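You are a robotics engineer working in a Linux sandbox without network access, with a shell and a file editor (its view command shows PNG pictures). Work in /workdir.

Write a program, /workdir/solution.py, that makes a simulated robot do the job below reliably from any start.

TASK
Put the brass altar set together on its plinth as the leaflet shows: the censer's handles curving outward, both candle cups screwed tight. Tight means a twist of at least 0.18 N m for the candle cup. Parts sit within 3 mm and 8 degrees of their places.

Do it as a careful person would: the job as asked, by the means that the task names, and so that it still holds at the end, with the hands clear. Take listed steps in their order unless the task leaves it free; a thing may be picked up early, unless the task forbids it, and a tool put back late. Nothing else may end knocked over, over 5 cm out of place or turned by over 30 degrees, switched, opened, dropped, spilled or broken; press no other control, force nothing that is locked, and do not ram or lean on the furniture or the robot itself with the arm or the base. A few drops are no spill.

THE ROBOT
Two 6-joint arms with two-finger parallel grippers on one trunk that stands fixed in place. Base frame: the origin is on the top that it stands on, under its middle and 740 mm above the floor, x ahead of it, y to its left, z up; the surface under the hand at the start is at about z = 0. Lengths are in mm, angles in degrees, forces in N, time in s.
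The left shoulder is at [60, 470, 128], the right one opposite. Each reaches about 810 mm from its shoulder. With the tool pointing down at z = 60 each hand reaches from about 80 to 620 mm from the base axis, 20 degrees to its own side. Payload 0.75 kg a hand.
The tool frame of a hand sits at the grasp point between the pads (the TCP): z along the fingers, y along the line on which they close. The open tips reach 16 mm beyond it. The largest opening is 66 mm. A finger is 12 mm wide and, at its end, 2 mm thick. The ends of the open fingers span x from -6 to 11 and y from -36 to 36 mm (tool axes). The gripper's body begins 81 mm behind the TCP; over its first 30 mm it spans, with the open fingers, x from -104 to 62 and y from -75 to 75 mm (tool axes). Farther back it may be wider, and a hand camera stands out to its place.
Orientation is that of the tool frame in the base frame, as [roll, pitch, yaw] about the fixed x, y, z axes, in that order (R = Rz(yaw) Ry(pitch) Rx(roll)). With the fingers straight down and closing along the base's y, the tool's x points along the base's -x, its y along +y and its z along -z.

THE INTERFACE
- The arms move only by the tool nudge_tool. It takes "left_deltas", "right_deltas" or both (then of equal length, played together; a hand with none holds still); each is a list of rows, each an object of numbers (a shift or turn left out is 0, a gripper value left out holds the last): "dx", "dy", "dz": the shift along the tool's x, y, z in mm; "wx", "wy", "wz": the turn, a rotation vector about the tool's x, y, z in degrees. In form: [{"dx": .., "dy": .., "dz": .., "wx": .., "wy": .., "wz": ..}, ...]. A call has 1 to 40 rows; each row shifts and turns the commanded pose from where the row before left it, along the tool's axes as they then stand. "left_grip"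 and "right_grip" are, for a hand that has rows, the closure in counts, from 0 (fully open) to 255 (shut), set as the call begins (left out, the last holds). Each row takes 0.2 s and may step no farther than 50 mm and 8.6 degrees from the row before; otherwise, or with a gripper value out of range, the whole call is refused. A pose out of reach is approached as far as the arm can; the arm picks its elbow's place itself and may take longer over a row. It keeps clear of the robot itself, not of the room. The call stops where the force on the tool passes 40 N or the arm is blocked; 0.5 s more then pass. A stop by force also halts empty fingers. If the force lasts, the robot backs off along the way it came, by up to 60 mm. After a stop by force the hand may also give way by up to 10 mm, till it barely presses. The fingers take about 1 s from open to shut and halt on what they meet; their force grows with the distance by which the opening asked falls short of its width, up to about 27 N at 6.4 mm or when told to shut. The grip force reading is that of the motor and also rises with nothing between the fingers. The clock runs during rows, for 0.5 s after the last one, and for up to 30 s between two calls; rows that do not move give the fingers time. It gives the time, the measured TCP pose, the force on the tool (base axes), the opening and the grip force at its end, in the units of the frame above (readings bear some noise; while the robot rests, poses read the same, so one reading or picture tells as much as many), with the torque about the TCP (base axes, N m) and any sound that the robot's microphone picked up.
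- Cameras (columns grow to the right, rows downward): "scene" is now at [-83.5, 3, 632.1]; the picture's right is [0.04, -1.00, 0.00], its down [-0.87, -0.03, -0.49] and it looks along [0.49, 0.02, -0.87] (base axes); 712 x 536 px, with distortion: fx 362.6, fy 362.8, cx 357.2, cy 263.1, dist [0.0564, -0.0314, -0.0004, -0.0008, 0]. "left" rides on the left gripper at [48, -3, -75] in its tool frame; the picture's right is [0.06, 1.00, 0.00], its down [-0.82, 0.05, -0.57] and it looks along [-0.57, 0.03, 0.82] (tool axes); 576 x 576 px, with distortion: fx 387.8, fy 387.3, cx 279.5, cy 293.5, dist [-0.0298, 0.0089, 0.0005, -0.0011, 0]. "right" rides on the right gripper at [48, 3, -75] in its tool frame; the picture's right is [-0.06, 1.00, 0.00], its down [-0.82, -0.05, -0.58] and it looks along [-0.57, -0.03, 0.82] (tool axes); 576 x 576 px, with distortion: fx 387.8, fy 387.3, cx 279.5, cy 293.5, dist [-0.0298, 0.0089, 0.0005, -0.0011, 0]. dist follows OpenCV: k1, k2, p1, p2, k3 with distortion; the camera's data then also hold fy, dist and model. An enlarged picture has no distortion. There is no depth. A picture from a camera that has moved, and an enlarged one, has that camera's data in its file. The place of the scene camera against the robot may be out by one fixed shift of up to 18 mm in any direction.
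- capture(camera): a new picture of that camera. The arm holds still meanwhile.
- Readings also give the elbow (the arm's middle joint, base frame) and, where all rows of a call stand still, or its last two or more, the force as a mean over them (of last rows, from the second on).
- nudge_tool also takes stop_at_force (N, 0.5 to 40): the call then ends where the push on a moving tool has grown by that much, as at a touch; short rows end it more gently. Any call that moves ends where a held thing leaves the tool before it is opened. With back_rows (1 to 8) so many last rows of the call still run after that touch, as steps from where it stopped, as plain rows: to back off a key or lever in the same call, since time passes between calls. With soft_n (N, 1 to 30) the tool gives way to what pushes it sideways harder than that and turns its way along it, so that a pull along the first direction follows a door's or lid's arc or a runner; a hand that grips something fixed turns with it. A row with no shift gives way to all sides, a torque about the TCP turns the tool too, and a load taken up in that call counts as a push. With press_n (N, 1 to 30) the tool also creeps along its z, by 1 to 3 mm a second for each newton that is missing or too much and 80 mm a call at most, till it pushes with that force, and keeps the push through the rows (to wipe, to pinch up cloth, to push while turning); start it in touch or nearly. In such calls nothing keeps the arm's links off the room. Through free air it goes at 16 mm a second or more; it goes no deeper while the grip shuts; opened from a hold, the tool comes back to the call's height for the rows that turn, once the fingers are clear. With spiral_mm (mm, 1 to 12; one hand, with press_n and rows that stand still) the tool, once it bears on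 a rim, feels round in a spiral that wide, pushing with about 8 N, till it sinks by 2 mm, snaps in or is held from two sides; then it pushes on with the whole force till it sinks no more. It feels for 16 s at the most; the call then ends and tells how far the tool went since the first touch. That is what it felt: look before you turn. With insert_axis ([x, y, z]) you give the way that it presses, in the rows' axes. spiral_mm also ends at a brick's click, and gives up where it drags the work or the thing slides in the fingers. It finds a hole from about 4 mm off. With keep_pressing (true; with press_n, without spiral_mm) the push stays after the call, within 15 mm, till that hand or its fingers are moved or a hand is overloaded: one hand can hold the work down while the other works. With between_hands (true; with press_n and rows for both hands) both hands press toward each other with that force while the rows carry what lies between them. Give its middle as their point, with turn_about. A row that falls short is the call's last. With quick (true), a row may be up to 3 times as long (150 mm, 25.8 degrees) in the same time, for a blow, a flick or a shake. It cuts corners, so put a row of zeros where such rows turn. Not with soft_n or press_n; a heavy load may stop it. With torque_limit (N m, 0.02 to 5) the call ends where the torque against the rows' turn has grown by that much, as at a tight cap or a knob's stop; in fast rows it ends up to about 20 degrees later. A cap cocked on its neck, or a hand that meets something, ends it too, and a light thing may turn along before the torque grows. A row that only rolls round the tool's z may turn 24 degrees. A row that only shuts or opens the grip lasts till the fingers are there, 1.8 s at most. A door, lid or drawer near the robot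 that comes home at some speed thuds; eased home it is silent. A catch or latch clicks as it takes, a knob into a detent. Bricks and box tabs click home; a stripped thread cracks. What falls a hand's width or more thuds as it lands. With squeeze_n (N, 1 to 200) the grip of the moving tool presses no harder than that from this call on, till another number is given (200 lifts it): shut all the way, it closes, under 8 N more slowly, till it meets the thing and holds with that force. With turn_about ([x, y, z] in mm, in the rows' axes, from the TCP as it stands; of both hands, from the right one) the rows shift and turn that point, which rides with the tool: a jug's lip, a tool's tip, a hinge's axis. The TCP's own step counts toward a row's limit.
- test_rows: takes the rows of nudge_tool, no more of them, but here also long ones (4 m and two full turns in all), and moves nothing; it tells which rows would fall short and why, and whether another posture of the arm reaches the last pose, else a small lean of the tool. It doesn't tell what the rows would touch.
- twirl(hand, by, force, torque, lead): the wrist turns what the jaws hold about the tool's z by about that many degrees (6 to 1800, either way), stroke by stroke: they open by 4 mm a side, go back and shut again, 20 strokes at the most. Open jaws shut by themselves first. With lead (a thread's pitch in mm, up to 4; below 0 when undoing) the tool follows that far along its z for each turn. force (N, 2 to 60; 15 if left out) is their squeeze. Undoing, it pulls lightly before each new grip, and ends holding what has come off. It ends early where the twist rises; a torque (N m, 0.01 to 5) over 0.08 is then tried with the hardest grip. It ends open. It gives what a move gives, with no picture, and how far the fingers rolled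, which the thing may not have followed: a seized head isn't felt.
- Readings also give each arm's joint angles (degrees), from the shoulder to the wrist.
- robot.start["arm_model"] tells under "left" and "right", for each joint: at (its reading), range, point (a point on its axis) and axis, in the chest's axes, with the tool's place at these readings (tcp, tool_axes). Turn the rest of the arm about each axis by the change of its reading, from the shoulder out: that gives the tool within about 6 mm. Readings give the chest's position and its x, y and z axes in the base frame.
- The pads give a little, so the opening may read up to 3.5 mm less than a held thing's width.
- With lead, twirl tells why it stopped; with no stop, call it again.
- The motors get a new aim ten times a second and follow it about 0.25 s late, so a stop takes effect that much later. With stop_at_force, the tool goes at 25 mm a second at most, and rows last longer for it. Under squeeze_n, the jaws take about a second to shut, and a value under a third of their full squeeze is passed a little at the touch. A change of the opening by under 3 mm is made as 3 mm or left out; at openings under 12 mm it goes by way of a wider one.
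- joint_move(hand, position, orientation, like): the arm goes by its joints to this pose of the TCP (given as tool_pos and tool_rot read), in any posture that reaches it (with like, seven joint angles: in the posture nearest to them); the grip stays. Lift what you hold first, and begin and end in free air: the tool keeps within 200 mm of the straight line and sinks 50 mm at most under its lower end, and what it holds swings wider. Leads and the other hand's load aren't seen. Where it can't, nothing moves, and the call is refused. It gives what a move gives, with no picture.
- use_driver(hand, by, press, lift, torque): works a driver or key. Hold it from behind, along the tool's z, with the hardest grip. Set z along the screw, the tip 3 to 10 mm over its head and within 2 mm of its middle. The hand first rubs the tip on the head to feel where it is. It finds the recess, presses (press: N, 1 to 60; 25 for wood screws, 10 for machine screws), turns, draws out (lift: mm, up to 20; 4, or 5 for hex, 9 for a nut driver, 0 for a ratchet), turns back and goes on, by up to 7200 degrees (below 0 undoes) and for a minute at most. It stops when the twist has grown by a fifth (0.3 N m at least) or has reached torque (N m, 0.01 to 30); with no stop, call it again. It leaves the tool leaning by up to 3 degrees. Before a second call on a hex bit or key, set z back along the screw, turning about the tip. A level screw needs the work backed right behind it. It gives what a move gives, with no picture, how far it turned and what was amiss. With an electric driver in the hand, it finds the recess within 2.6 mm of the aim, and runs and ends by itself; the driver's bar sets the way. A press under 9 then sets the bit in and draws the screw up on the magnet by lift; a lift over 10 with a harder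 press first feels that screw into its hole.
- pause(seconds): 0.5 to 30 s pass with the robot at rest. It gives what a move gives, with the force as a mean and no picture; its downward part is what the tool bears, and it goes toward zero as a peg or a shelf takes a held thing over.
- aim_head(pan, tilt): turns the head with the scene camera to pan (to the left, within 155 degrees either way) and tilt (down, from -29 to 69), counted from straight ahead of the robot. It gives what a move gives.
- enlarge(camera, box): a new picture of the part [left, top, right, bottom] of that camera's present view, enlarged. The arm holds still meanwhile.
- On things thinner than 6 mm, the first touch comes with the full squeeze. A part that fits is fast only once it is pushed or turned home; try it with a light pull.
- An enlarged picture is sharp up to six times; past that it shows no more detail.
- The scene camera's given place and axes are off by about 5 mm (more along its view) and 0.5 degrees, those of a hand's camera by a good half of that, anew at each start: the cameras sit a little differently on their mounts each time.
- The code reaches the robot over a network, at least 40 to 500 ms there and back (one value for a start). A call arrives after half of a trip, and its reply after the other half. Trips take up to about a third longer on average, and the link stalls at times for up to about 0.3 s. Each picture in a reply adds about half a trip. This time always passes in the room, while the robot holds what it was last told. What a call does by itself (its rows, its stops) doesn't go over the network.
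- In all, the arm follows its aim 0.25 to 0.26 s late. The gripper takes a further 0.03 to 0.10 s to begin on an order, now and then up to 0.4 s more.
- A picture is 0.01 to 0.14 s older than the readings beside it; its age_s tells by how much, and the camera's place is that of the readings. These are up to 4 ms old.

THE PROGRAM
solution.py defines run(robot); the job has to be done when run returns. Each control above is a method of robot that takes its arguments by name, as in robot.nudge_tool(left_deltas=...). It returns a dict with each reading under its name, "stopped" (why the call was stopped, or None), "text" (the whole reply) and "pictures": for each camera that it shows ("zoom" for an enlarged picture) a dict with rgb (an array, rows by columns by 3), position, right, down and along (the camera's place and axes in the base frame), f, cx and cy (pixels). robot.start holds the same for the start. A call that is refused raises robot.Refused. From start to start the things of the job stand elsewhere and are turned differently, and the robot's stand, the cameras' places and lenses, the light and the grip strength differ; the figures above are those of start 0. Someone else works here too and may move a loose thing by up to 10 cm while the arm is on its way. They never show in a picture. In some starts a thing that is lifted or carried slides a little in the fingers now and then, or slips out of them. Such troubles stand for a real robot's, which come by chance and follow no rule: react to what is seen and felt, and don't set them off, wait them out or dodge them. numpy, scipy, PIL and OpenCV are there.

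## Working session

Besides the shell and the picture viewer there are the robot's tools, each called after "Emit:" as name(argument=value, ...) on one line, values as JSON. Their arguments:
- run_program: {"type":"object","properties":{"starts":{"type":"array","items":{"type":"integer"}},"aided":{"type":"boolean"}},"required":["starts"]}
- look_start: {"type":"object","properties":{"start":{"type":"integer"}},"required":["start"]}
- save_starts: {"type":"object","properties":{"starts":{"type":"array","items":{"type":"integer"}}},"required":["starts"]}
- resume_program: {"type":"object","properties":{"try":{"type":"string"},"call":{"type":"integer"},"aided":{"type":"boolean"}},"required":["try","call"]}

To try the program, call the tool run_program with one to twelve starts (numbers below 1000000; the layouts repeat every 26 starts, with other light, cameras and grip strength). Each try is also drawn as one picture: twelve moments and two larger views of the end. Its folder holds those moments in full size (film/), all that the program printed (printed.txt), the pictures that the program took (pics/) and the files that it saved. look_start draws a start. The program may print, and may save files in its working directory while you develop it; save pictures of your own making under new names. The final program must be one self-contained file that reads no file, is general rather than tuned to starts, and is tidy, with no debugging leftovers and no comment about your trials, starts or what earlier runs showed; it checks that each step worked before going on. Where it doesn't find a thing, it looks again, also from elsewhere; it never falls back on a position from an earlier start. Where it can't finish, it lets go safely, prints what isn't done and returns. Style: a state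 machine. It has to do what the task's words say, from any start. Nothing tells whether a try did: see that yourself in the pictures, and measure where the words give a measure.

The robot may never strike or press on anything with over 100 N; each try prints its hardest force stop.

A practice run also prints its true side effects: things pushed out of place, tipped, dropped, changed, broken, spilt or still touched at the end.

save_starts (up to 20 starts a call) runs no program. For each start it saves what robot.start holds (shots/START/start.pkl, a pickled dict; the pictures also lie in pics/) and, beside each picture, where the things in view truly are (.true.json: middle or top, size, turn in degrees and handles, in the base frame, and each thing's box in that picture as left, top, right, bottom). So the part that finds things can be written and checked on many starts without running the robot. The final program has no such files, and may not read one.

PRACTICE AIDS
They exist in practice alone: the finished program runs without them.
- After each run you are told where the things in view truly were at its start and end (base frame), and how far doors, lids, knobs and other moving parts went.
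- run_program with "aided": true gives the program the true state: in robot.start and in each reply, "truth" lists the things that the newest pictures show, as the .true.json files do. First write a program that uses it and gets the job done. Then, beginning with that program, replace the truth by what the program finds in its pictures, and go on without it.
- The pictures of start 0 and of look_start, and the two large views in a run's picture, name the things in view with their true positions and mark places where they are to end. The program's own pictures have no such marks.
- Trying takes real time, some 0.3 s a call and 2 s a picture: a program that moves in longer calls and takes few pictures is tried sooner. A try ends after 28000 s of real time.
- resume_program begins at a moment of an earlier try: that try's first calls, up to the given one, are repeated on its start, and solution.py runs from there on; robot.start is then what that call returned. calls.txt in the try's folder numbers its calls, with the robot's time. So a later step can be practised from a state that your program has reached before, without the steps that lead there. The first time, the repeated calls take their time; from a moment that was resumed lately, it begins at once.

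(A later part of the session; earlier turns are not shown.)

```bash
cd /workdir; cat src/f_planner.py
```

```text
from e_world import *


# ---------------------------------------------------------------- room to move

HAND_CORNERS = HAND.vertices
FINGER_CORNERS = np.vstack([mesh.vertices for mesh in (FINGER_ENDS[0], FINGER_ROOTS[0])])


def height_of_hand(poses, opening):
    """How high the fingers and the gripper's body are above the table at tool poses."""
    up, fingers = poses[..., 2, :], FINGER_CORNERS + (0, opening / 2, 0)
    return [(up[..., :3] @ corners.T).min(-1) + up[..., 3]
            for corners in (np.vstack([fingers, fingers * (1, -1, 1)]), HAND_CORNERS)]


def home_of(arm):
    return shift(300, arm.shoulder[1, 3], 280) @ spin("y", 180)


class Room:
    """Tells how much room an arm has among everything else."""

    def __init__(self, world, arm, ignoring=()):
        self.arm = arm
        ignoring = [arm.load, *arm.bodies[1:], *ignoring]
        points = np.vstack([apply(body.world, body.mesh.cloud) for body in world.bodies if body not in ignoring])
        self.points = points[points[:, 2] > 1.5]
        self.tree = KDTree(self.points, balanced_tree=False)

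    def near(self, T, middle, radius):
        found = self.tree.query_ball_point(apply(T, middle), radius, return_sorted=False)
        return apply(inverse(T), self.points[found])

    def at(self, T, closed, opened):
        """The room, up to 30 mm, of the fingers between two openings and of the rest of the arm."""
        fingers, hand = height_of_hand(T, opened)
        fingers = min(fingers, finger_distances(self.near(T, (0, 0, -30), 100), closed, opened).min(initial=30))
        hand = min(hand, hand_distances(self.near(T, (-20, 0, -125), 135)).min(initial=30))
        forearm = apply(self.arm.linkage.poses(self.arm.solve(T))[1], np.linspace((0, 0, 0), (0, 0, FOREARM + 20), 9))
        return fingers, min(hand, self.tree.query(forearm, distance_upper_bound=90)[0].min() - 50)

    def in_transit(self, T):
        """The least room of the fingers as they are, the arm and what it holds."""
        fingers, hand = self.at(T, self.arm.opening, self.arm.opening)
        room, load = min(fingers, hand - 5), self.arm.load
        if load:
            points = apply(T @ load.T, load.mesh.cloud[::1 + len(load.mesh.cloud) // 400])
            room = min(room, points[:, 2].min(), self.tree.query(points, distance_upper_bound=32)[0].min() - 2)
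        return room

    def penalty(self, poses, width):
        """The cost of how near the hand comes to things at the poses, as it opens or closes on the width."""
        fingers, hand = np.min([self.at(T, width, opening_for(width)) for T in poses], axis=0)
        return np.inf if fingers < 0.8 or hand < 7 else max(0, 1.5 - fingers / 4) ** 2 + max(0, 2 - hand / 12) ** 2

    def raised(self, T, height):
        """Readings for the pose lifted to a height, drawn in or pushed out as far as the arm needs."""
        T = shift(z=max(height - T[2, 3], 0)) @ T
        outward = unit((T[:3, 3] - self.arm.shoulder[:3, 3]) * (1, 1, 0))
        options = self.arm.solve(pose(p=np.outer([0, -20, 20, -40, 40, -70, -110], outward)) @ T)
        return options[np.argmax(np.isfinite(strain(options)))]

    def way(self, start, goal, margin=22.0):
        """The readings at the corners of the lowest clear way between two tool poses, or None."""
        ends = self.arm.solve(np.array([start, goal]))
        rooms = [self.in_transit(T) - 1.5 for T in (start, goal)]
        low, high = sorted((start[2, 3], goal[2, 3]))
        for height in [low, *(high + rise for rise in (0, 30, 60, 100, 150, 210))]:
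            corners = [ends[0], *(self.raised(T, height) for T in (start, goal) if T[2, 3] < height - 1), ends[1]]
            if np.isinf(strain(np.array(corners[1:-1] or [JOINT_LIMITS.mean(0)]))).any():
                continue
            poses = self.arm.linkage.poses(self.arm.sweep(corners, 12, ease=False))[2]
            needed = np.minimum(margin, np.minimum(*(room + 0.25 * gap(poses, T)[0] for room, T in zip(rooms, (start, goal)))))
            order = np.argsort(np.arange(len(poses)) % 5, kind="stable")
            if all(self.in_transit(poses[k]) >= needed[k] for k in order):
                return corners
        return None


# ---------------------------------------------------------------- choosing grasps

TAKE, SEAT, SET_DOWN, OFFER, RECEIVE = "take", "seat", "set down", "offer", "receive"
HOVER = 12.0
Move = namedtuple("Move", "action arm subject part_pose tool_pose width")


def standoff(mesh, grasp):
    """How far the open hand stays back from a grasp so as to be clear of the part and see it."""
    return float(np.clip(FINGERTIP + 14 - apply(inverse(grasp), mesh.vertices)[:, 2].min(), 45, 95))


def free_spots(world, part, count=10):
    """Places on the table, between the arms, that leave room for a part and a hand."""
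    bodies = [body for body in world.things + [CAMERA_POLE] if body is not part]
    tree = KDTree(np.vstack([apply(body.world, body.mesh.cloud)[:, :2] for body in bodies]))
    grid = np.mgrid[100:480:15, -330:331:15].reshape(2, -1).T.astype(float)
    room = tree.query(grid)[0] - np.linalg.norm(part.mesh.high[:2])
    merit = np.where(room > 28, np.minimum(room, 70) - np.abs(grid[:, 1]) / 8 - np.abs(grid[:, 0] - 230) / 10, -np.inf)
    spots = []
    while len(spots) < count and np.isfinite(merit.max()):
        spots.append(grid[merit.argmax()])
        merit[np.linalg.norm(grid - spots[-1], axis=1) < 90] = -np.inf
    return np.reshape(spots, (-1, 2))


class Route:
    """The cheapest chain of moves that brings one of some parts to one of some places.

    It is a shortest path in a graph whose nodes are holds and resting poses. An edge's cost is at first
    hopeful; the room that the hand has is only measured for the edges of the best chain so far."""

    GOAL, START = 0, 1

    def __init__(self, world, parts, places, shunned=()):
        self.world, self.parts, self.kind, self.shunned = world, parts, parts[0].kind, shunned
        self.grasps, self.nodes, self.batches, self.rooms = self.kind.grasps, 2, [], {}
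        holder = next((arm for arm in world.arms if arm.load is parts[0]), None)
        if holder:
            held = inverse(parts[0].T)
            like = self.nearest_grasp(held)
            self.grasps = Grasps(*(np.r_[known, [new]] for known, new in zip(self.grasps, (
                self.turn @ held, self.grasps.widths[like], 0))))
        every = np.arange(len(self.grasps.poses))
        self.holds = {arm: self.new_nodes(len(every)) for arm in world.arms}
        if holder:
            self.holds[holder][-1] = self.START
        for arm, holds in self.holds.items():
            for part in [] if holder else parts:
                self.link(TAKE, arm, part, part.world @ self.kind.copies[:, None], every, self.START, holds)
            for name in places:
                self.link(SEAT, arm, name, world.seat(name) @ self.kind.copies[:, None], every, holds, self.GOAL)
        self.cost, self.moves = self.search()
        if self.cost > 4:
            self.link_regrasps(every)
            self.link_handovers(like if holder else None)
            self.cost, self.moves = self.search()

    def nearest_grasp(self, held):
        """The listed grasp most like the one that the hand has; the part's symmetry may turn it."""
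        distance, angle = gap(self.kind.copies[:, None] @ held, self.grasps.poses)
        turn, like = np.unravel_index(np.argmin(distance + angle), angle.shape)
        self.turn = self.kind.copies[turn]
        return like

    def new_nodes(self, count):
        self.nodes += count
        return np.arange(self.nodes - count, self.nodes)

    def link(self, action, arm, subject, part_poses, grasps, sources, targets, extra=0.0):
        """Adds an edge for each pose of the part and grasp that the arm can reach; tells which those are."""
        tools = part_poses @ self.grasps.poses[grasps]
        shape = tools.shape[:-2]
        chosen = tools[..., 2, 2] < (0.35 if action in (OFFER, RECEIVE) else -0.3)
        if action in (TAKE, RECEIVE):
            chosen &= grasps < len(self.kind.grasps.poses)
        tools, part_poses = tools[chosen], np.broadcast_to(part_poses, shape + (4, 4))[chosen]
        grasps, sources, targets, extra = (np.broadcast_to(v, shape)[chosen] for v in (grasps, sources, targets, extra))
        rise = PLACES[subject].depth + HOVER if action == SEAT else 25
        costs = np.max([strain(arm.solve(T)) for T in (tools, tools @ shift(z=-50), shift(z=rise) @ tools)], axis=0)
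        lean = angle_between(tools[:, :3, 2], -UP)
        costs = costs + 0.3 + extra + (lean / (120 if action in (OFFER, RECEIVE) else 45)) ** 2
        costs += (action in (TAKE, RECEIVE)) * self.grasps.costs[grasps]
        fingers, hand = height_of_hand(tools, opening_for(self.grasps.widths.max()))
        costs[(fingers < -5) | (hand < 7)] = np.inf
        for shunned in self.shunned:
            if shunned.action == action and shunned.arm is arm:
                distance, angle = gap(tools, shunned.tool_pose)
                costs += 2.0 * ((distance < 25) & (angle < 25))
        kept = np.isfinite(costs)
        self.batches.append(dict(action=action, arm=arm, subject=subject, part_poses=part_poses[kept],
                                 grasps=grasps[kept], sources=sources[kept], targets=targets[kept],
                                 costs=costs[kept], judged=set()))
        chosen[chosen] = kept
        return chosen

    def link_regrasps(self, every):
        """Edges that set the part down on the table and take it again."""
        rests = np.array([spin("z", yaw) @ rest for rest in self.kind.steady
                          for yaw in range(0, 360 // len(self.kind.copies) if rest[2, 2] > 0.99 else 360, 30)])
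        spots = free_spots(self.world, self.parts[0])
        poses = (shift(spots[:, :1], spots[:, 1:]) @ rests).reshape(-1, 1, 1, 4, 4) @ self.kind.copies[:, None]
        level = np.abs((poses @ self.grasps.poses)[..., 2, 1]) < 0.2
        station, turn, grasps = np.nonzero(level)
        nodes, poses = self.new_nodes(len(poses))[station], poses[station, turn, 0]
        for arm, holds in self.holds.items():
            self.link(SET_DOWN, arm, None, poses, grasps, holds[grasps], nodes, 2.0)
            self.link(TAKE, arm, None, poses, grasps, nodes, holds[grasps])

    def link_handovers(self, like):
        """Edges that pass the part from hand to hand."""
        if self.kind.handovers is None:
            return
        gives, takes, turns, costs = self.kind.handovers
        if like is not None:
            pairs = np.r_[np.arange(len(gives)), np.flatnonzero(gives == like)]
            gives = np.r_[gives, np.full(len(pairs) - len(gives), len(self.grasps.poses) - 1)]
            takes, turns, costs = takes[pairs], turns[pairs], costs[pairs]
        poses = np.array([pose(p=point) @ spin("z", yaw) @ spin("x", tilt) @ spin("y", nod)
                          for point in ((190, 0, 170), (200, 0, 240)) for yaw in range(0, 360, 30)
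                          for tilt in (-60, -30, 0, 30, 60) for nod in (-45, 0, 45)])
        offers, pair_offer = np.unique(gives, return_inverse=True)
        for giver, taker in itertools.permutations(self.world.arms):
            nodes = self.new_nodes(len(poses) * len(offers)).reshape(len(poses), -1)
            possible = self.link(OFFER, giver, None, poses[:, None], offers, self.holds[giver][offers], nodes, 2.5)
            station, pair = np.nonzero(possible[:, pair_offer])
            self.link(RECEIVE, taker, None, poses[station] @ turns[pair], takes[pair],
                      nodes[station, pair_offer[pair]], self.holds[taker][takes[pair]], costs[pair])

    def move(self, batch, k):
        T, grasp = batch["part_poses"][k], batch["grasps"][k]
        return Move(batch["action"], batch["arm"], batch["subject"], T, T @ self.grasps.poses[grasp], self.grasps.widths[grasp])

    def penalty(self, move):
        """What the nearness of other things adds to a move's cost."""
        moved = move.subject if move.action == TAKE and move.subject else self.parts[0] if len(self.parts) == 1 else None
        if (move.arm, moved) not in self.rooms:
            others = [body for arm in self.world.arms if arm is not move.arm for body in arm.bodies[1:]]
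            self.rooms[move.arm, moved] = Room(self.world, move.arm, [moved] + others)
        poses = [move.tool_pose @ shift(z=-back) for back in (0, 20, 45)]
        if move.action == SEAT:
            poses.append(shift(z=PLACES[move.subject].depth / 2 + HOVER) @ move.tool_pose)
        return self.rooms[move.arm, moved].penalty(poses, move.width)

    def search(self):
        """The cost and the moves of the best chain whose edges have all been judged."""
        sources, targets, costs = (np.concatenate([b[key] for b in self.batches]) for key in ("sources", "targets", "costs"))
        firsts = np.cumsum([0] + [len(batch["costs"]) for batch in self.batches])
        order = np.argsort(sources, kind="stable")
        nodes, starts = np.unique(sources[order], return_index=True)
        leaving = dict(zip(nodes, np.split(order, starts[1:])))
        for _ in range(1500 if len(order) else 0):
            to_go = np.full(self.nodes, np.inf)
            to_go[self.GOAL] = 0
            ranked_costs, ranked_targets = costs[order], targets[order]
            for _ in range(6):
                to_go[nodes] = np.minimum.reduceat(ranked_costs + to_go[ranked_targets], starts)
            if np.isinf(to_go[self.START]):
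                break
            chain, node = [], self.START
            while node != self.GOAL:
                edge = leaving[node][np.argmin(costs[leaving[node]] + to_go[targets[leaving[node]]])]
                number = np.searchsorted(firsts, edge, side="right") - 1
                chain.append((edge, self.batches[number], edge - firsts[number]))
                node = targets[edge]
            hopeful = [(edge, batch, k) for edge, batch, k in chain if k not in batch["judged"]]
            for edge, batch, k in hopeful:
                batch["judged"].add(k)
                costs[edge] = batch["costs"][k] = costs[edge] + self.penalty(self.move(batch, k))
            if sum(costs[edge] for edge, _, _ in chain) < to_go[self.START] + 0.15:
                return to_go[self.START], [self.move(batch, k) for _, batch, k in chain]
        return np.inf, []
```

```bash
cd /workdir; cat src/g_machine.py; cat solution.py; cat dev/dbg.py; cat dev/ba2.py; cat dev/sh.py
```

```text
from f_planner import *


# ---------------------------------------------------------------- the job

HELD_SIGMA = (2.5, 0.5, 2.5, 1.5, 4.0, 3.0)
SEATED_SIGMA = (0.3, 0.3, 0.3, 0.3, 0.3, 0.6)


def nearest_copy(kind, wanted, present):
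    """The pose that looks like the wanted one and takes the least turn from the present one."""
    if kind.round:
        return pose(swing(present[:3, 2], wanted[:3, 2]) @ present[:3, :3], wanted[:3, 3])
    copies = wanted @ kind.copies
    return copies[np.argmin(gap(copies, present)[1])]


class Assembly:
    """The state machine: each state is a method that returns the next one."""

    def __init__(self, robot):
        self.robot, self.world = robot, World(robot)
        self.moves, self.shunned = [], []
        self.arm = self.part = None

    def run(self, state=None):
        state = state or self.begin
        while state:
            self.say(state.__name__)
            state = state()

    def say(self, text):
        print(text)

    # ------------------------------------------------------------ helpers

    def travel(self, arm, goal):
        room = Room(self.world, arm)
        ways = [room.way(arm.pose, goal)]
        if ways[0] is None:
            ways = [room.way(arm.pose, home_of(arm)), room.way(home_of(arm), goal)]
        if None in ways:
            raise Trouble(f"no clear way for the {arm.side} arm")
        legs = [arm.sweep(leg, 30) for corners in ways for leg in zip(corners, corners[1:])]
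        arm.follow(np.vstack(legs), still=2)

    def park(self, *arms):
        for arm in arms:
            if gap(arm.pose, home_of(arm))[0] > 60:
                self.travel(arm, home_of(arm))

    def other(self, arm):
        return self.world.arms[arm is self.world.arms[0]]

    def viewpoint(self, arm, target, distance, lean, roll):
        """The tool pose from which the hand's camera sees a point a little above the fingers."""
        T = spin("z", heading(target - arm.shoulder[:3, 3])) @ spin("y", 180 - lean) @ spin("z", roll)
        return pose(p=target - apply(T @ arm.camera.T, distance * unit((0, -0.15, 1)))) @ T

    def open_places(self):
        kind = next(place.kind for name, place in PLACES.items() if name not in self.world.seated)
        return [name for name, place in PLACES.items() if place.kind is kind and name not in self.world.seated]

    def hold(self, arm, part):
        self.arm, self.part, arm.load = arm, part, part
        self.world.attach(part, arm.tool, part.world, HELD_SIGMA, arm.pose @ pose(p=PINCH))

    def tool_for(self, wanted):
        """The tool pose that gives the held part a pose."""
        return nearest_copy(self.part.kind, wanted, self.part.world) @ inverse(self.part.T)

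    # ------------------------------------------------------------ states

    def begin(self):
        for arm in self.world.arms:
            arm.regain()
            arm.follow(arm.sweep([arm.joints, *arm.line(arm.pose, home_of(arm), 100)], 30), still=2)
        self.robot.aim_head(pan=8, tilt=58)
        self.world.survey(self.world.overview())
        return self.calibrate

    def calibrate(self):
        world = self.world
        for arm in world.arms:
            for opening in (20, FULL_OPENING):
                arm.grip(opening)
                world.look([arm.view()], arm.fingers[:2], 20)
            target = world.plinth.middle + (0, np.sign(arm.shoulder[1, 3]) * 60, 0)
            for distance, lean, roll in ((430, 5, 0), (370, 10, 50), (330, 0, -50)):
                goals = [self.viewpoint(arm, target, distance, lean + more, roll) for more in (0, 10, 20)]
                self.travel(arm, min(goals, key=lambda T: strain(arm.solve(T))))
                world.look([arm.view()], [world.plinth] + world.loose())
            self.park(arm)
        return self.choose

    def choose(self):
        if len(self.world.seated) == len(PLACES):
            return None
        places = self.open_places()
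        parts = self.world.loose(PLACES[places[0]].kind)
        self.moves = Route(self.world, parts, places, self.shunned).moves
        return self.reach

    def reach(self):
        move = self.moves[0]
        self.arm, self.part = arm, part = move.arm, move.subject
        grasp = inverse(part.world) @ move.tool_pose
        self.park(self.other(arm))
        self.travel(arm, move.tool_pose @ shift(z=-standoff(part.mesh, grasp)))
        arm.grip(opening_for(move.width))
        self.world.belief.loosen(part, (2, 2, 0, 0, 0, 3), pose(p=part.middle))
        if part not in self.world.look([arm.view()], [part]):
            raise Trouble("part not there")
        self.moves[0] = move._replace(tool_pose=part.world @ grasp)
        return self.grasp

    def grasp(self):
        arm, part, move = self.arm, self.part, self.moves[0]
        arm.glide(move.tool_pose @ shift(z=FINGERTIP - standoff(part.mesh, inverse(part.world) @ move.tool_pose)), 6)
        arm.glide(move.tool_pose, 5)
        arm.settle(move.tool_pose, tolerance=0.8, tries=3)
        arm.grip(0)
        if not -4.5 < arm.opening - move.width < 2:
            raise Trouble("grasp missed")
        self.hold(arm, part)
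        arm.glide(shift(z=25) @ arm.pose, 6)
        if part not in self.world.look([arm.view()], [part]):
            raise Trouble("part not in hand")
        return self.decide

    def decide(self):
        self.moves = Route(self.world, [self.part], self.open_places(), self.shunned).moves
        return {SEAT: self.align, SET_DOWN: self.set_down, OFFER: self.hand_over}[self.moves[0].action]

    def set_down(self):
        arm, part, move = self.arm, self.part, self.moves[0]
        self.travel(arm, shift(z=25) @ move.tool_pose)
        self.world.belief.loosen(part, np.multiply(HELD_SIGMA, 0.5))
        self.world.look([arm.view()], [part])
        self.lower(lambda height: self.tool_for(shift(z=height) @ move.part_pose), 8)
        arm.grip(opening_for(move.width))
        arm.load = None
        self.world.attach(part, None, self.tool_for(move.part_pose) @ part.T, np.add(ON_THE_TABLE, (2, 2, 0, 0, 0, 4)), pose(p=part.middle))
        arm.glide(arm.pose @ shift(z=-50), 6)
        return self.choose

    def hand_over(self):
        giver, taker, part = self.arm, self.moves[1].arm, self.part
        offer, receive = self.moves[:2]
        grasp = inverse(offer.part_pose) @ receive.tool_pose
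        self.travel(giver, offer.tool_pose)
        self.world.belief.loosen(part, np.multiply(HELD_SIGMA, 0.5))
        self.world.look([giver.view()], [part])
        taker.grip(opening_for(receive.width))
        self.travel(taker, part.world @ grasp @ shift(z=-50))
        self.world.look([taker.view()], [part])
        taker.glide(part.world @ grasp, 5)
        taker.settle(part.world @ grasp, tolerance=0.7, tries=4)
        taker.grip(0)
        if not -4.5 < taker.opening - receive.width < 2:
            raise Trouble("handover missed")
        giver.grip(opening_for(offer.width))
        giver.load = None
        self.hold(taker, part)
        giver.glide(giver.pose @ shift(z=-50), 6)
        self.park(giver)
        self.world.look([taker.view()], [part])
        return self.decide

    def look_at_seat(self, name):
        world, part = self.world, self.part
        world.belief.loosen(part, np.multiply(HELD_SIGMA, 0.3))
        views = [self.arm.view(), world.closeup(part.middle - (0, 0, 25), 90)]
        return world.look(views, [part, world.plinth, *world.seated.values()])

    def align(self):
        arm, move = self.arm, self.moves[0]
        name = move.subject
        depth = PLACES[name].depth
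        self.travel(arm, shift(z=depth + HOVER) @ move.tool_pose)
        self.world.belief.loosen(self.part, HELD_SIGMA)
        for height in (depth + 7, depth + 3.5):
            self.look_at_seat(name)
            arm.settle(self.tool_for(self.world.seat(name) @ shift(z=height)), self.part.T[:3, 3], 1.2 if height > depth + 5 else 0.4)
        return self.insert

    def lower(self, tool_at, height):
        """Lowers the held part until it is down or gets no further; tells how high it is then."""
        arm = self.arm
        start, stalls = height, 0
        height = (arm.pose - tool_at(0))[2, 3]
        while stalls < 2:
            step = 12 if 8 < start - height and height > 14 else 5
            arm.glide(tool_at(max(height - step, -2.5)), 2.5, free=False)
            last, height = height, (arm.pose - tool_at(0))[2, 3]
            stalls = stalls + 1 if last - height < 0.5 else 0
            self.say(f"  height {height:.1f} side {(arm.pose - tool_at(height))[:2, 3].round(1)} force {arm.reply[arm.side + '_force']}")
            if height < -2:
                break
        return height

    def insert(self):
        arm, name = self.arm, self.moves[0].subject
        height = self.lower(lambda height: self.tool_for(self.world.seat(name) @ shift(z=height)), PLACES[name].depth)
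        self.look_at_seat(name)
        self.say(f"  seated at {to_twist(inverse(nearest_copy(self.part.kind, self.world.seat(name), self.part.world)) @ self.part.world).round(1)}")
        if height > 1.5:
            try:
                z0 = arm.pose
                arm.glide(shift(z=1.0) @ arm.pose, free=False)
                arm.call("nudge_tool", **{arm.side + "_deltas": [{"dx": 0.0}] * 2}, press_n=8, spiral_mm=3, insert_axis=(-arm.pose[2, :3]).tolist())
                self.say("  spiral " + arm.reply["text"][:400].replace("\n", " ") + str((arm.pose - z0)[:3, 3]))
                arm.regain()
            except Trouble as t:
                self.say(str(t))
                arm.regain()
            self.look_at_seat(name)
            self.say(f"  seated at {to_twist(inverse(nearest_copy(self.part.kind, self.world.seat(name), self.part.world)) @ self.part.world).round(1)}")
        return self.release

    def release(self):
        arm, part, move = self.arm, self.part, self.moves[0]
        name = move.subject
        arm.grip(opening_for(move.width))
        arm.load = None
        self.world.attach(part, self.world.bearer(name), nearest_copy(part.kind, self.world.seat(name), part.world), np.multiply(SEATED_SIGMA, 3))
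        self.world.seated[name] = part
        arm.glide(arm.pose @ shift(z=-standoff(part.mesh, inverse(part.world) @ arm.pose)), 6)
        self.look_at_seat(name)
        self.say(f"  released at {to_twist(inverse(nearest_copy(self.part.kind, self.world.seat(name), self.part.world)) @ self.part.world).round(1)}")
        return self.choose


def run(robot):
    Assembly(robot).run()
import sys; sys.path.insert(0,'/workdir/dev')
import dbg
from dbg import *
def hook(A):
    w=A.world; arm=w.arms[0]; P=w.plinth.world; s=np.sign(P[1,0])
    for x,y,d,lean,roll in [(135,0,190,-30,0),(135,0,190,-25,90),(135,0,200,10,45),(135,0,230,35,0),(135,0,200,0,-60),(60,0,260,-25,30),(0,0,190,-20,0),(0,0,190,-10,90),(0,0,200,20,45),(0,0,230,40,0),(0,0,330,0,40),(-60,0,260,20,0),(135,0,250,40,0)]:
        goal=A.viewpoint(arm,apply(P,(s*x,y,27)),d,lean,roll)
        if np.isinf(strain(arm.solve(goal))) or Room(w,arm).in_transit(goal)<15: print('skip',x,d,lean,roll); continue
        try: A.travel(arm,goal)
        except Trouble as t: print(t); continue
        v=arm.view(); u=v.project(apply(P,(s*x,y,27))); h=45*v.scale(apply(P,(s*x,y,27)))
        z=View(A.robot.enlarge(camera='left',box=[int(max(0,min(575,k))) for k in np.r_[u-h,u+h]])['pictures']['zoom'],arm.camera)
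        w.look([v,z],[w.plinth]+w.loose())
    raise SystemExit
def run(robot): dbg.run(robot,snap='011*/snap/0043_choose.pkl',hook=hook,quiet=20)
"""Runs the machine with a record of each look (overlay pictures in dbg/), snapshots and resumption."""
from u import *
import os,traceback,glob
import g_machine as G
from g_machine import *
from log import Recorder
def short(k): return k.name.split()[-1]
KINDS=PARTS+[PLINTH,BLOCK,LEAFLET]
SHARED={**{'k'+k.name:k for k in KINDS},**{'m'+k.name:k.mesh for k in KINDS},'hand':HAND,'base':ARM_BASE,'up':UPPER_LINK,'fore':FORE_LINK,'pole':CAMERA_POLE,'polem':CAMERA_POLE.mesh,
  **{'f%d'%i:m for i,m in enumerate(FINGER_ENDS+FINGER_ROOTS)}}
IDS={id(v):k for k,v in SHARED.items()}
class P(pickle.Pickler):
    def persistent_id(s,o):
        if isinstance(o,Recorder): return 'robot'
        if isinstance(o,(Fit,View)) or type(o).__name__ in('function','method'): return 'none'
        if isinstance(o,np.ndarray) and o.ndim==3 and o.shape[0]>400 and o.dtype==np.uint8: return 'img%d,%d'%o.shape[:2]
        return IDS.get(id(o))
class U(pickle.Unpickler):
    robot=None
    def persistent_load(s,k):
        if k.startswith('img'): return np.zeros(tuple(map(int,k[3:].split(',')))+(3,),np.uint8)
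        return s.robot if k=='robot' else None if k=='none' else SHARED[k]
def load(path,robot=None):
    u=U(open(path,'rb')); u.robot=robot; A,state=u.load()
    for o,k in((A,'say'),(A.world,'look')): vars(o).pop(k,None)
    return A,state
def name(b): return short(b.kind) if hasattr(b,'kind') else 'finger'
def instrument(robot,limit=None,snap=None):
    for d in('dbg','snap','see'): os.makedirs(d,exist_ok=True)
    robot=Recorder(robot); base=0; state=None
    if snap:
        A,state=load(snap,robot); base=int(os.path.basename(snap)[:4])
    else: A=Assembly(robot)
    w=A.world; count=[0]; t0=time.time(); look=w.look
    def logged(views,watched,*a,**k):
        t=time.time(); ok=look(views,watched,*a,**k); count[0]+=1; f=getattr(w,'fit',None)
        txt=' '.join(f"{name(b)}:"+'/'.join('%d'%(100*f.agreement(b,v)[0]) if f.agreement(b,v)[1] else '-' for v in views) for b in ok)
        bad=[name(b) for b in watched if b not in ok and any(v.shows(b) for v in views)]
        print(f"   look {count[0]} s{f.surprise if f else 0:.1f} {txt}",('NOT '+' '.join(bad)) if bad else '')
        for i,v in enumerate(views):
            cv2.imwrite(f'dbg/{count[0]:03d}_{i}.jpg',draw(v,w.bodies,[b for b in watched if v.shows(b)])[...,::-1],[1,93])
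            C=inverse(v.frame.world)
            pickle.dump((cv2.imencode('.png',v.rgb.clip(0,255).round().astype(np.uint8))[1],v.focal,v.centre,v.frame.world,[(IDS[id(b.mesh)],C@b.world,b in ok) for b in w.bodies]),open(f'see/{count[0]:03d}_{i}.pkl','wb'))
        return ok
    w.look=logged
    def say(t):
        if not hasattr(A,t): print(t); return
        extra=''
        if t in('reach','align','set_down','hand_over') and A.moves:
            extra=' '.join(f"{m.action[:4]}:{m.arm.side[0]}{angle_between(m.tool_pose[:3,2],-UP):.0f}" for m in A.moves)+' '+str(A.moves[-1].subject)
        n=base+len(robot.log)
        print(f"[{n} {robot.clock:.0f}s {time.time()-t0:.0f}r] {t} {extra}",flush=True)
        P(open(f'snap/{n:04d}_{t}.pkl','wb')).dump((A,t))
        for e in robot.log[:-3]: e[2].pop('pictures',None)
        if limit and t=='choose' and len(w.seated)>=limit: raise SystemExit
    A.say=say
    return A,robot,state
def run(robot,limit=None,snap=None,hook=None,quiet=False):
    if quiet: out=sys.stdout; sys.stdout=open('trace.txt','w')
    A,robot,state=instrument(robot,limit,glob.glob('/workdir/runs/'+snap)[0] if snap else None)
    try:
        if hook: state=hook(A) or state
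        A.run(getattr(A,state)) if state else A.run()
    except SystemExit: pass
    except Exception: traceback.print_exc(file=sys.stdout,limit=-4)
    pickle.dump([(n,k,{x:y for x,y in r.items() if x!='pictures'}) for n,k,r in robot.log],open('log.pkl','wb'))
    if quiet:
        sys.stdout.close(); sys.stdout=out
        for l in open('trace.txt').readlines()[-quiet:]: print(l.rstrip()[:160])
"""Fits shape parameters to recorded sightings, each with a free pose."""
from dbg import *
def frame(x,L,p): return loft([(L+p['o'],52+p['o'],p['H']),(L+p['o'],52+p['o'],p['T']),(L+p['c'],52+p['c'],p['T']),(L+p['i'],52+p['i'],p['T']-p['d']),(L+p['i'],52+p['i'],p['H']+.01)],x)
SH={
'plinth':(lambda p:Mesh('red wood',slab(p['L'],p['W'],p['H'],p['r']),frame(-p['P'],52,p),frame(0,p['M'],p),frame(p['P'],52,p)),dict(L=370,W=110,H=24,r=2.5,o=11.4,c=5,i=1,d=2,T=30,P=135,M=72),['P']),
'candlestick foot':(lambda p:Mesh('brass',loft([(p['w'],p['w'],0),(p['w'],p['w'],p['h'])]),lathe([(p['r0'],p['h']),(p['r1'],p['z1']),(p['r2'],p['z2']),(p['r3'],p['z3'])],32),lathe([(p['r'],p['z3']),(p['r'],p['z4']),(p['r4'],p['top'])],16)),
   dict(w=52,h=16,r0=24.1,r1=21.6,z1=20.6,r2=10.7,z2=28,r3=9.1,z3=33.5,r=2.95,z4=107.8,r4=1.75,top=109),['top']),
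}
def sightings(key,pats,most=80,minpx=0):
    out=[]
    for f in sorted(sum([glob.glob(f'/workdir/runs/{p}*/see/*.pkl') for p in pats],[])):
        png,focal,centre,Tc,bodies=pickle.load(open(f,'rb'))
        for i,(k,T,ok) in enumerate(bodies):
            if k=='m'+key and ok and focal[0]/max(np.linalg.norm(T[:3,3]),1)>minpx: out.append((f,i))
    out=out[::1+len(out)//most]; S=[]
    for f,i in out:
        png,focal,centre,Tc,bodies=pickle.load(open(f,'rb'))
        v=View.__new__(View); v.rgb=cv2.imdecode(png,1).astype(np.float32); v.focal,v.centre,v.frame=focal,centre,Frame(Tc); v.size=np.array(v.rgb.shape[1::-1]); v.name=f
        B=[Body(SHARED[k],Tc@T) for k,T,ok in bodies]
        if v.shows(B[i]): S.append((v,B[i],B,B[i].T))
    return S
def on_edges(mesh,pts):
    a,b=mesh.vertices[mesh.edges.T]; d=b-a
    t=np.clip(((pts[:,None]-a)*d).sum(2)/np.maximum((d*d).sum(1),1e-9),0,1); k=np.linalg.norm(pts[:,None]-a-t[...,None]*d,axis=2).argmin(1)
    return mesh.edges[k],t[np.arange(len(k)),k]
def ba(key,S,rounds=(4,4,3,3,2.5,2.5,2.5),sig=1.5,fixed=None,pose_sigma=(2,2,2,1,1,1),init=None):
    build,p,fx=SH[key]; p=dict(p); p.update(init or {}); p0=dict(p); keys=[k for k in p if k not in (fixed if fixed is not None else fx)]
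    for reach in rounds:
        mesh=build(p); dV=np.array([(build({**p,k:p[k]+.01}).vertices-mesh.vertices)/.01 for k in keys])
        H=np.eye(len(keys))/sig**2; g=H@[p[k]-p0[k] for k in keys]; back=[]; hits=n=0; res=[]
        for v,b,B,T0 in S:
            b.mesh=mesh; m=find_edges(v,b,edge_samples(v,b,B,3.0),reach)
            if not m: continue
            F=Fit.__new__(Fit); F.belief=Belief(); F.belief.reset(b,pose_sigma)
            J=F.levers(v,b,m.points,m.normals); e,t=on_edges(mesh,m.points)
            Js=np.einsum('knc,nc->nk',dV[:,e[:,0]]*(1-t)[:,None]+dV[:,e[:,1]]*t[:,None],J[:,:3])
            r=misses(m); w=m.weights/(1+(r/(reach*.5))**2)**2; res+=list(np.abs(r[m.found])/v.scale(b.middle))
            Pi=np.linalg.inv(F.belief.covariance); A=Pi+J.T@(J*w[:,None]); a=Pi@to_twist(inverse(T0)@b.T)+J.T@(w*r); C=J.T@(Js*w[:,None]); Ai=np.linalg.inv(A)
            H+=Js.T@(Js*w[:,None])-C.T@Ai@C; g+=Js.T@(w*r)-C.T@Ai@a; back.append((b,Ai,a,C))
        s=-np.linalg.solve(H,g)
        for b,Ai,a,C in back: b.move(-Ai@(a+C@s))
        for k,x in zip(keys,s): p[k]+=x
    sd=np.sqrt(np.diag(np.linalg.inv(H)))
    print(key,len(S),'median miss %.3f mm'%np.median(res),' '.join(f'{k}={p[k]:.2f}({e:.2f})' for k,e in zip(keys,sd)))
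    mesh=build(p)
    for v,b,B,T0 in S: b.mesh=mesh
    return p
def crops(S,idx,scale=2,gamma=1):
    ims=[]
    for i in idx:
        v,b,B,_=S[i]; im=draw(v,B,[b],scale); u=(v.project(apply(b.world,b.mesh.vertices))*scale).astype(int); lo=np.maximum(u.min(0)-20,0); hi=u.max(0)+20
        ims.append((255*(im[lo[1]:hi[1],lo[0]:hi[0]]/255.)**gamma).astype(np.uint8))
    return ims
if __name__=='__main__':
    for key in sys.argv[2:]:
        S=sightings(key,sys.argv[1].split(',')); ba(key,S)
        sheet(crops(S,np.linspace(0,len(S)-1,6).astype(int),gamma=.6),'/tmp/x.png',3,660,.8)
from u import *
import glob
run=sorted(glob.glob('/workdir/runs/'+sys.argv[1]+'*'))[0]; ims=[]
for a in sys.argv[2:]:
    f=run+'/dbg/%03d_%s.jpg'%(int(a.split('_')[0]),a.split('_')[1] if '_' in a else '0'); ims.append(cv2.imread(f)[...,::-1])
sheet(ims,'/tmp/x.png',min(3,len(ims)),640 if len(ims)>2 else 800,.9)
```

```bash
cd /workdir; cat dev/u.py dev/log.py; cat runs/012_start0/trace.txt; ls runs/012_start0 runs/012_start0/dbg runs/012_start0/pics | head -80; cd dev; python sh.py 012 1_1 2_1 3_1 5_1 6_1 7_1
```

```text
import sys; sys.path.insert(0,'/workdir/src')
from c_vision import *
import pickle,json,time
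np.set_printoptions(precision=2,suppress=True,linewidth=200)
BY={**{k.name:k for k in PARTS},'altar plinth':PLINTH,'handle block':BLOCK,'altar set leaflet':LEAFLET}
MESH={n:k.mesh for n,k in BY.items()}
def truth_pose(o):
    m=MESH[o['name']]; R=spin('z',o['yaw'])
    if o['name']=='candle cup' and o.get('tilt',0)>20: R=spin('z',o['yaw']+180)@spin('y',o['tilt'])
    if o['name']=='censer handle': R=R@spin('x',90)
    return pose(R[:3,:3],np.array(o['centre'])-R[:3,:3]@m.middle)
def shot(n): return pickle.load(open(f'/workdir/shots/{n}/start.pkl','rb')),json.load(open(f'/workdir/shots/{n}/pics/000_scene.true.json'))['things']
def sheet(ims,name,cols=4,size=500,aspect=1.0):
    rows=(len(ims)+cols-1)//cols; h=int(size*aspect); W=np.zeros((rows*h,cols*size,3),np.uint8)
    for j,im in enumerate(ims):
        f=min(size/im.shape[1],h/im.shape[0]); im=cv2.resize(im,None,fx=f,fy=f,interpolation=cv2.INTER_AREA if f<1 else cv2.INTER_CUBIC)[:h,:size]
        if im.ndim==2: im=np.dstack([im]*3)
        W[(j//cols)*h:(j//cols)*h+im.shape[0],(j%cols)*size:(j%cols)*size+im.shape[1]]=im
    cv2.imwrite(name,W[...,::-1])
def draw(view,bodies,watched=None,scale=1):
    im=cv2.resize(view.rgb.clip(0,255).astype(np.uint8),None,fx=scale,fy=scale,interpolation=cv2.INTER_CUBIC)
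    for b in watched or bodies:
        p,n,o=edge_samples(view,b,bodies,3.0/scale)
        for u,k in zip(view.project(apply(b.world,p)),o):
            x,y=np.round((u+.5)*scale-.5).astype(int); im[y:y+1+(scale>1),x:x+1+(scale>1)]=(255,0,255) if k else (0,255,255)
    return im
"""A robot wrapper that records every picture, and a replayer."""
import pickle,sys,time
class Recorder:
    def __init__(s,robot): s._r=robot; s.start=robot.start; s.Refused=robot.Refused; s.log=[]; s.truth=robot.start.get('truth'); s.clock=0
    def __getattr__(s,name):
        f=getattr(s._r,name)
        def g(**k):
            r=f(**k); s.log.append((name,k,r)); s.clock=r.get('clock',s.clock)
            if r.get('truth'): s.truth=r['truth']
            return r
        return g
    def dump(s,name='log.pkl'): pickle.dump((s.start,s.log),open(name,'wb'))
   look 1 s4.1 plinth:99/- cup:75/- 
   look 2 s3.9 plinth:67/- bowl:74/- handle:95/- stem:100/- stem:100/- cup:94/- 
   look 3 s3.4 plinth:92/- dish:100/- foot:100/- stem:100/- handle:90/- NOT stem cup
   look 4 s5.6 plinth:93/- foot:81/- cup:86/- NOT handle
   look 5 s2.6 plinth:51/- lid:57/- foot:95/- cup:90/- 
skip 60 260 -25 30
skip 0 190 -20 0
skip 0 190 -10 90
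   look 6 s2.5 plinth:96/- dish:86/- foot:90/- stem:100/- handle:96/- cup:76/- NOT stem
skip 0 230 40 0
   look 7 s1.3 plinth:99/- bowl:77/- dish:92/- foot:96/- stem:100/- stem:100/- handle:88/- cup:64/- 
   look 8 s1.5 plinth:100/- stem:100/- handle:100/- NOT cup
skip 135 250 40 0
runs/012_start0:
calls.txt
dbg
film
film.png
log.pkl
pics
printed.txt
see
snap
solution.py
trace.txt

runs/012_start0/dbg:
001_0.jpg
001_1.jpg
002_0.jpg
002_1.jpg
003_0.jpg
003_1.jpg
004_0.jpg
004_1.jpg
005_0.jpg
005_1.jpg
006_0.jpg
006_1.jpg
007_0.jpg
007_1.jpg
008_0.jpg
008_1.jpg

runs/012_start0/pics:
060_left.json
060_left.png
061_zoom.json
061_zoom.png
064_left.json
064_left.png
065_zoom.json
065_zoom.png
068_left.json
068_left.png
069_zoom.json
069_zoom.png
072_left.json
072_left.png
073_zoom.json
073_zoom.png
076_left.json
076_left.png
077_zoom.json
077_zoom.png
080_left.json
080_left.png
081_zoom.json
081_zoom.png
083_left.json
083_left.png
084_zoom.json
084_zoom.png
087_left.json
087_left.png
088_zoom.json
088_zoom.png
```

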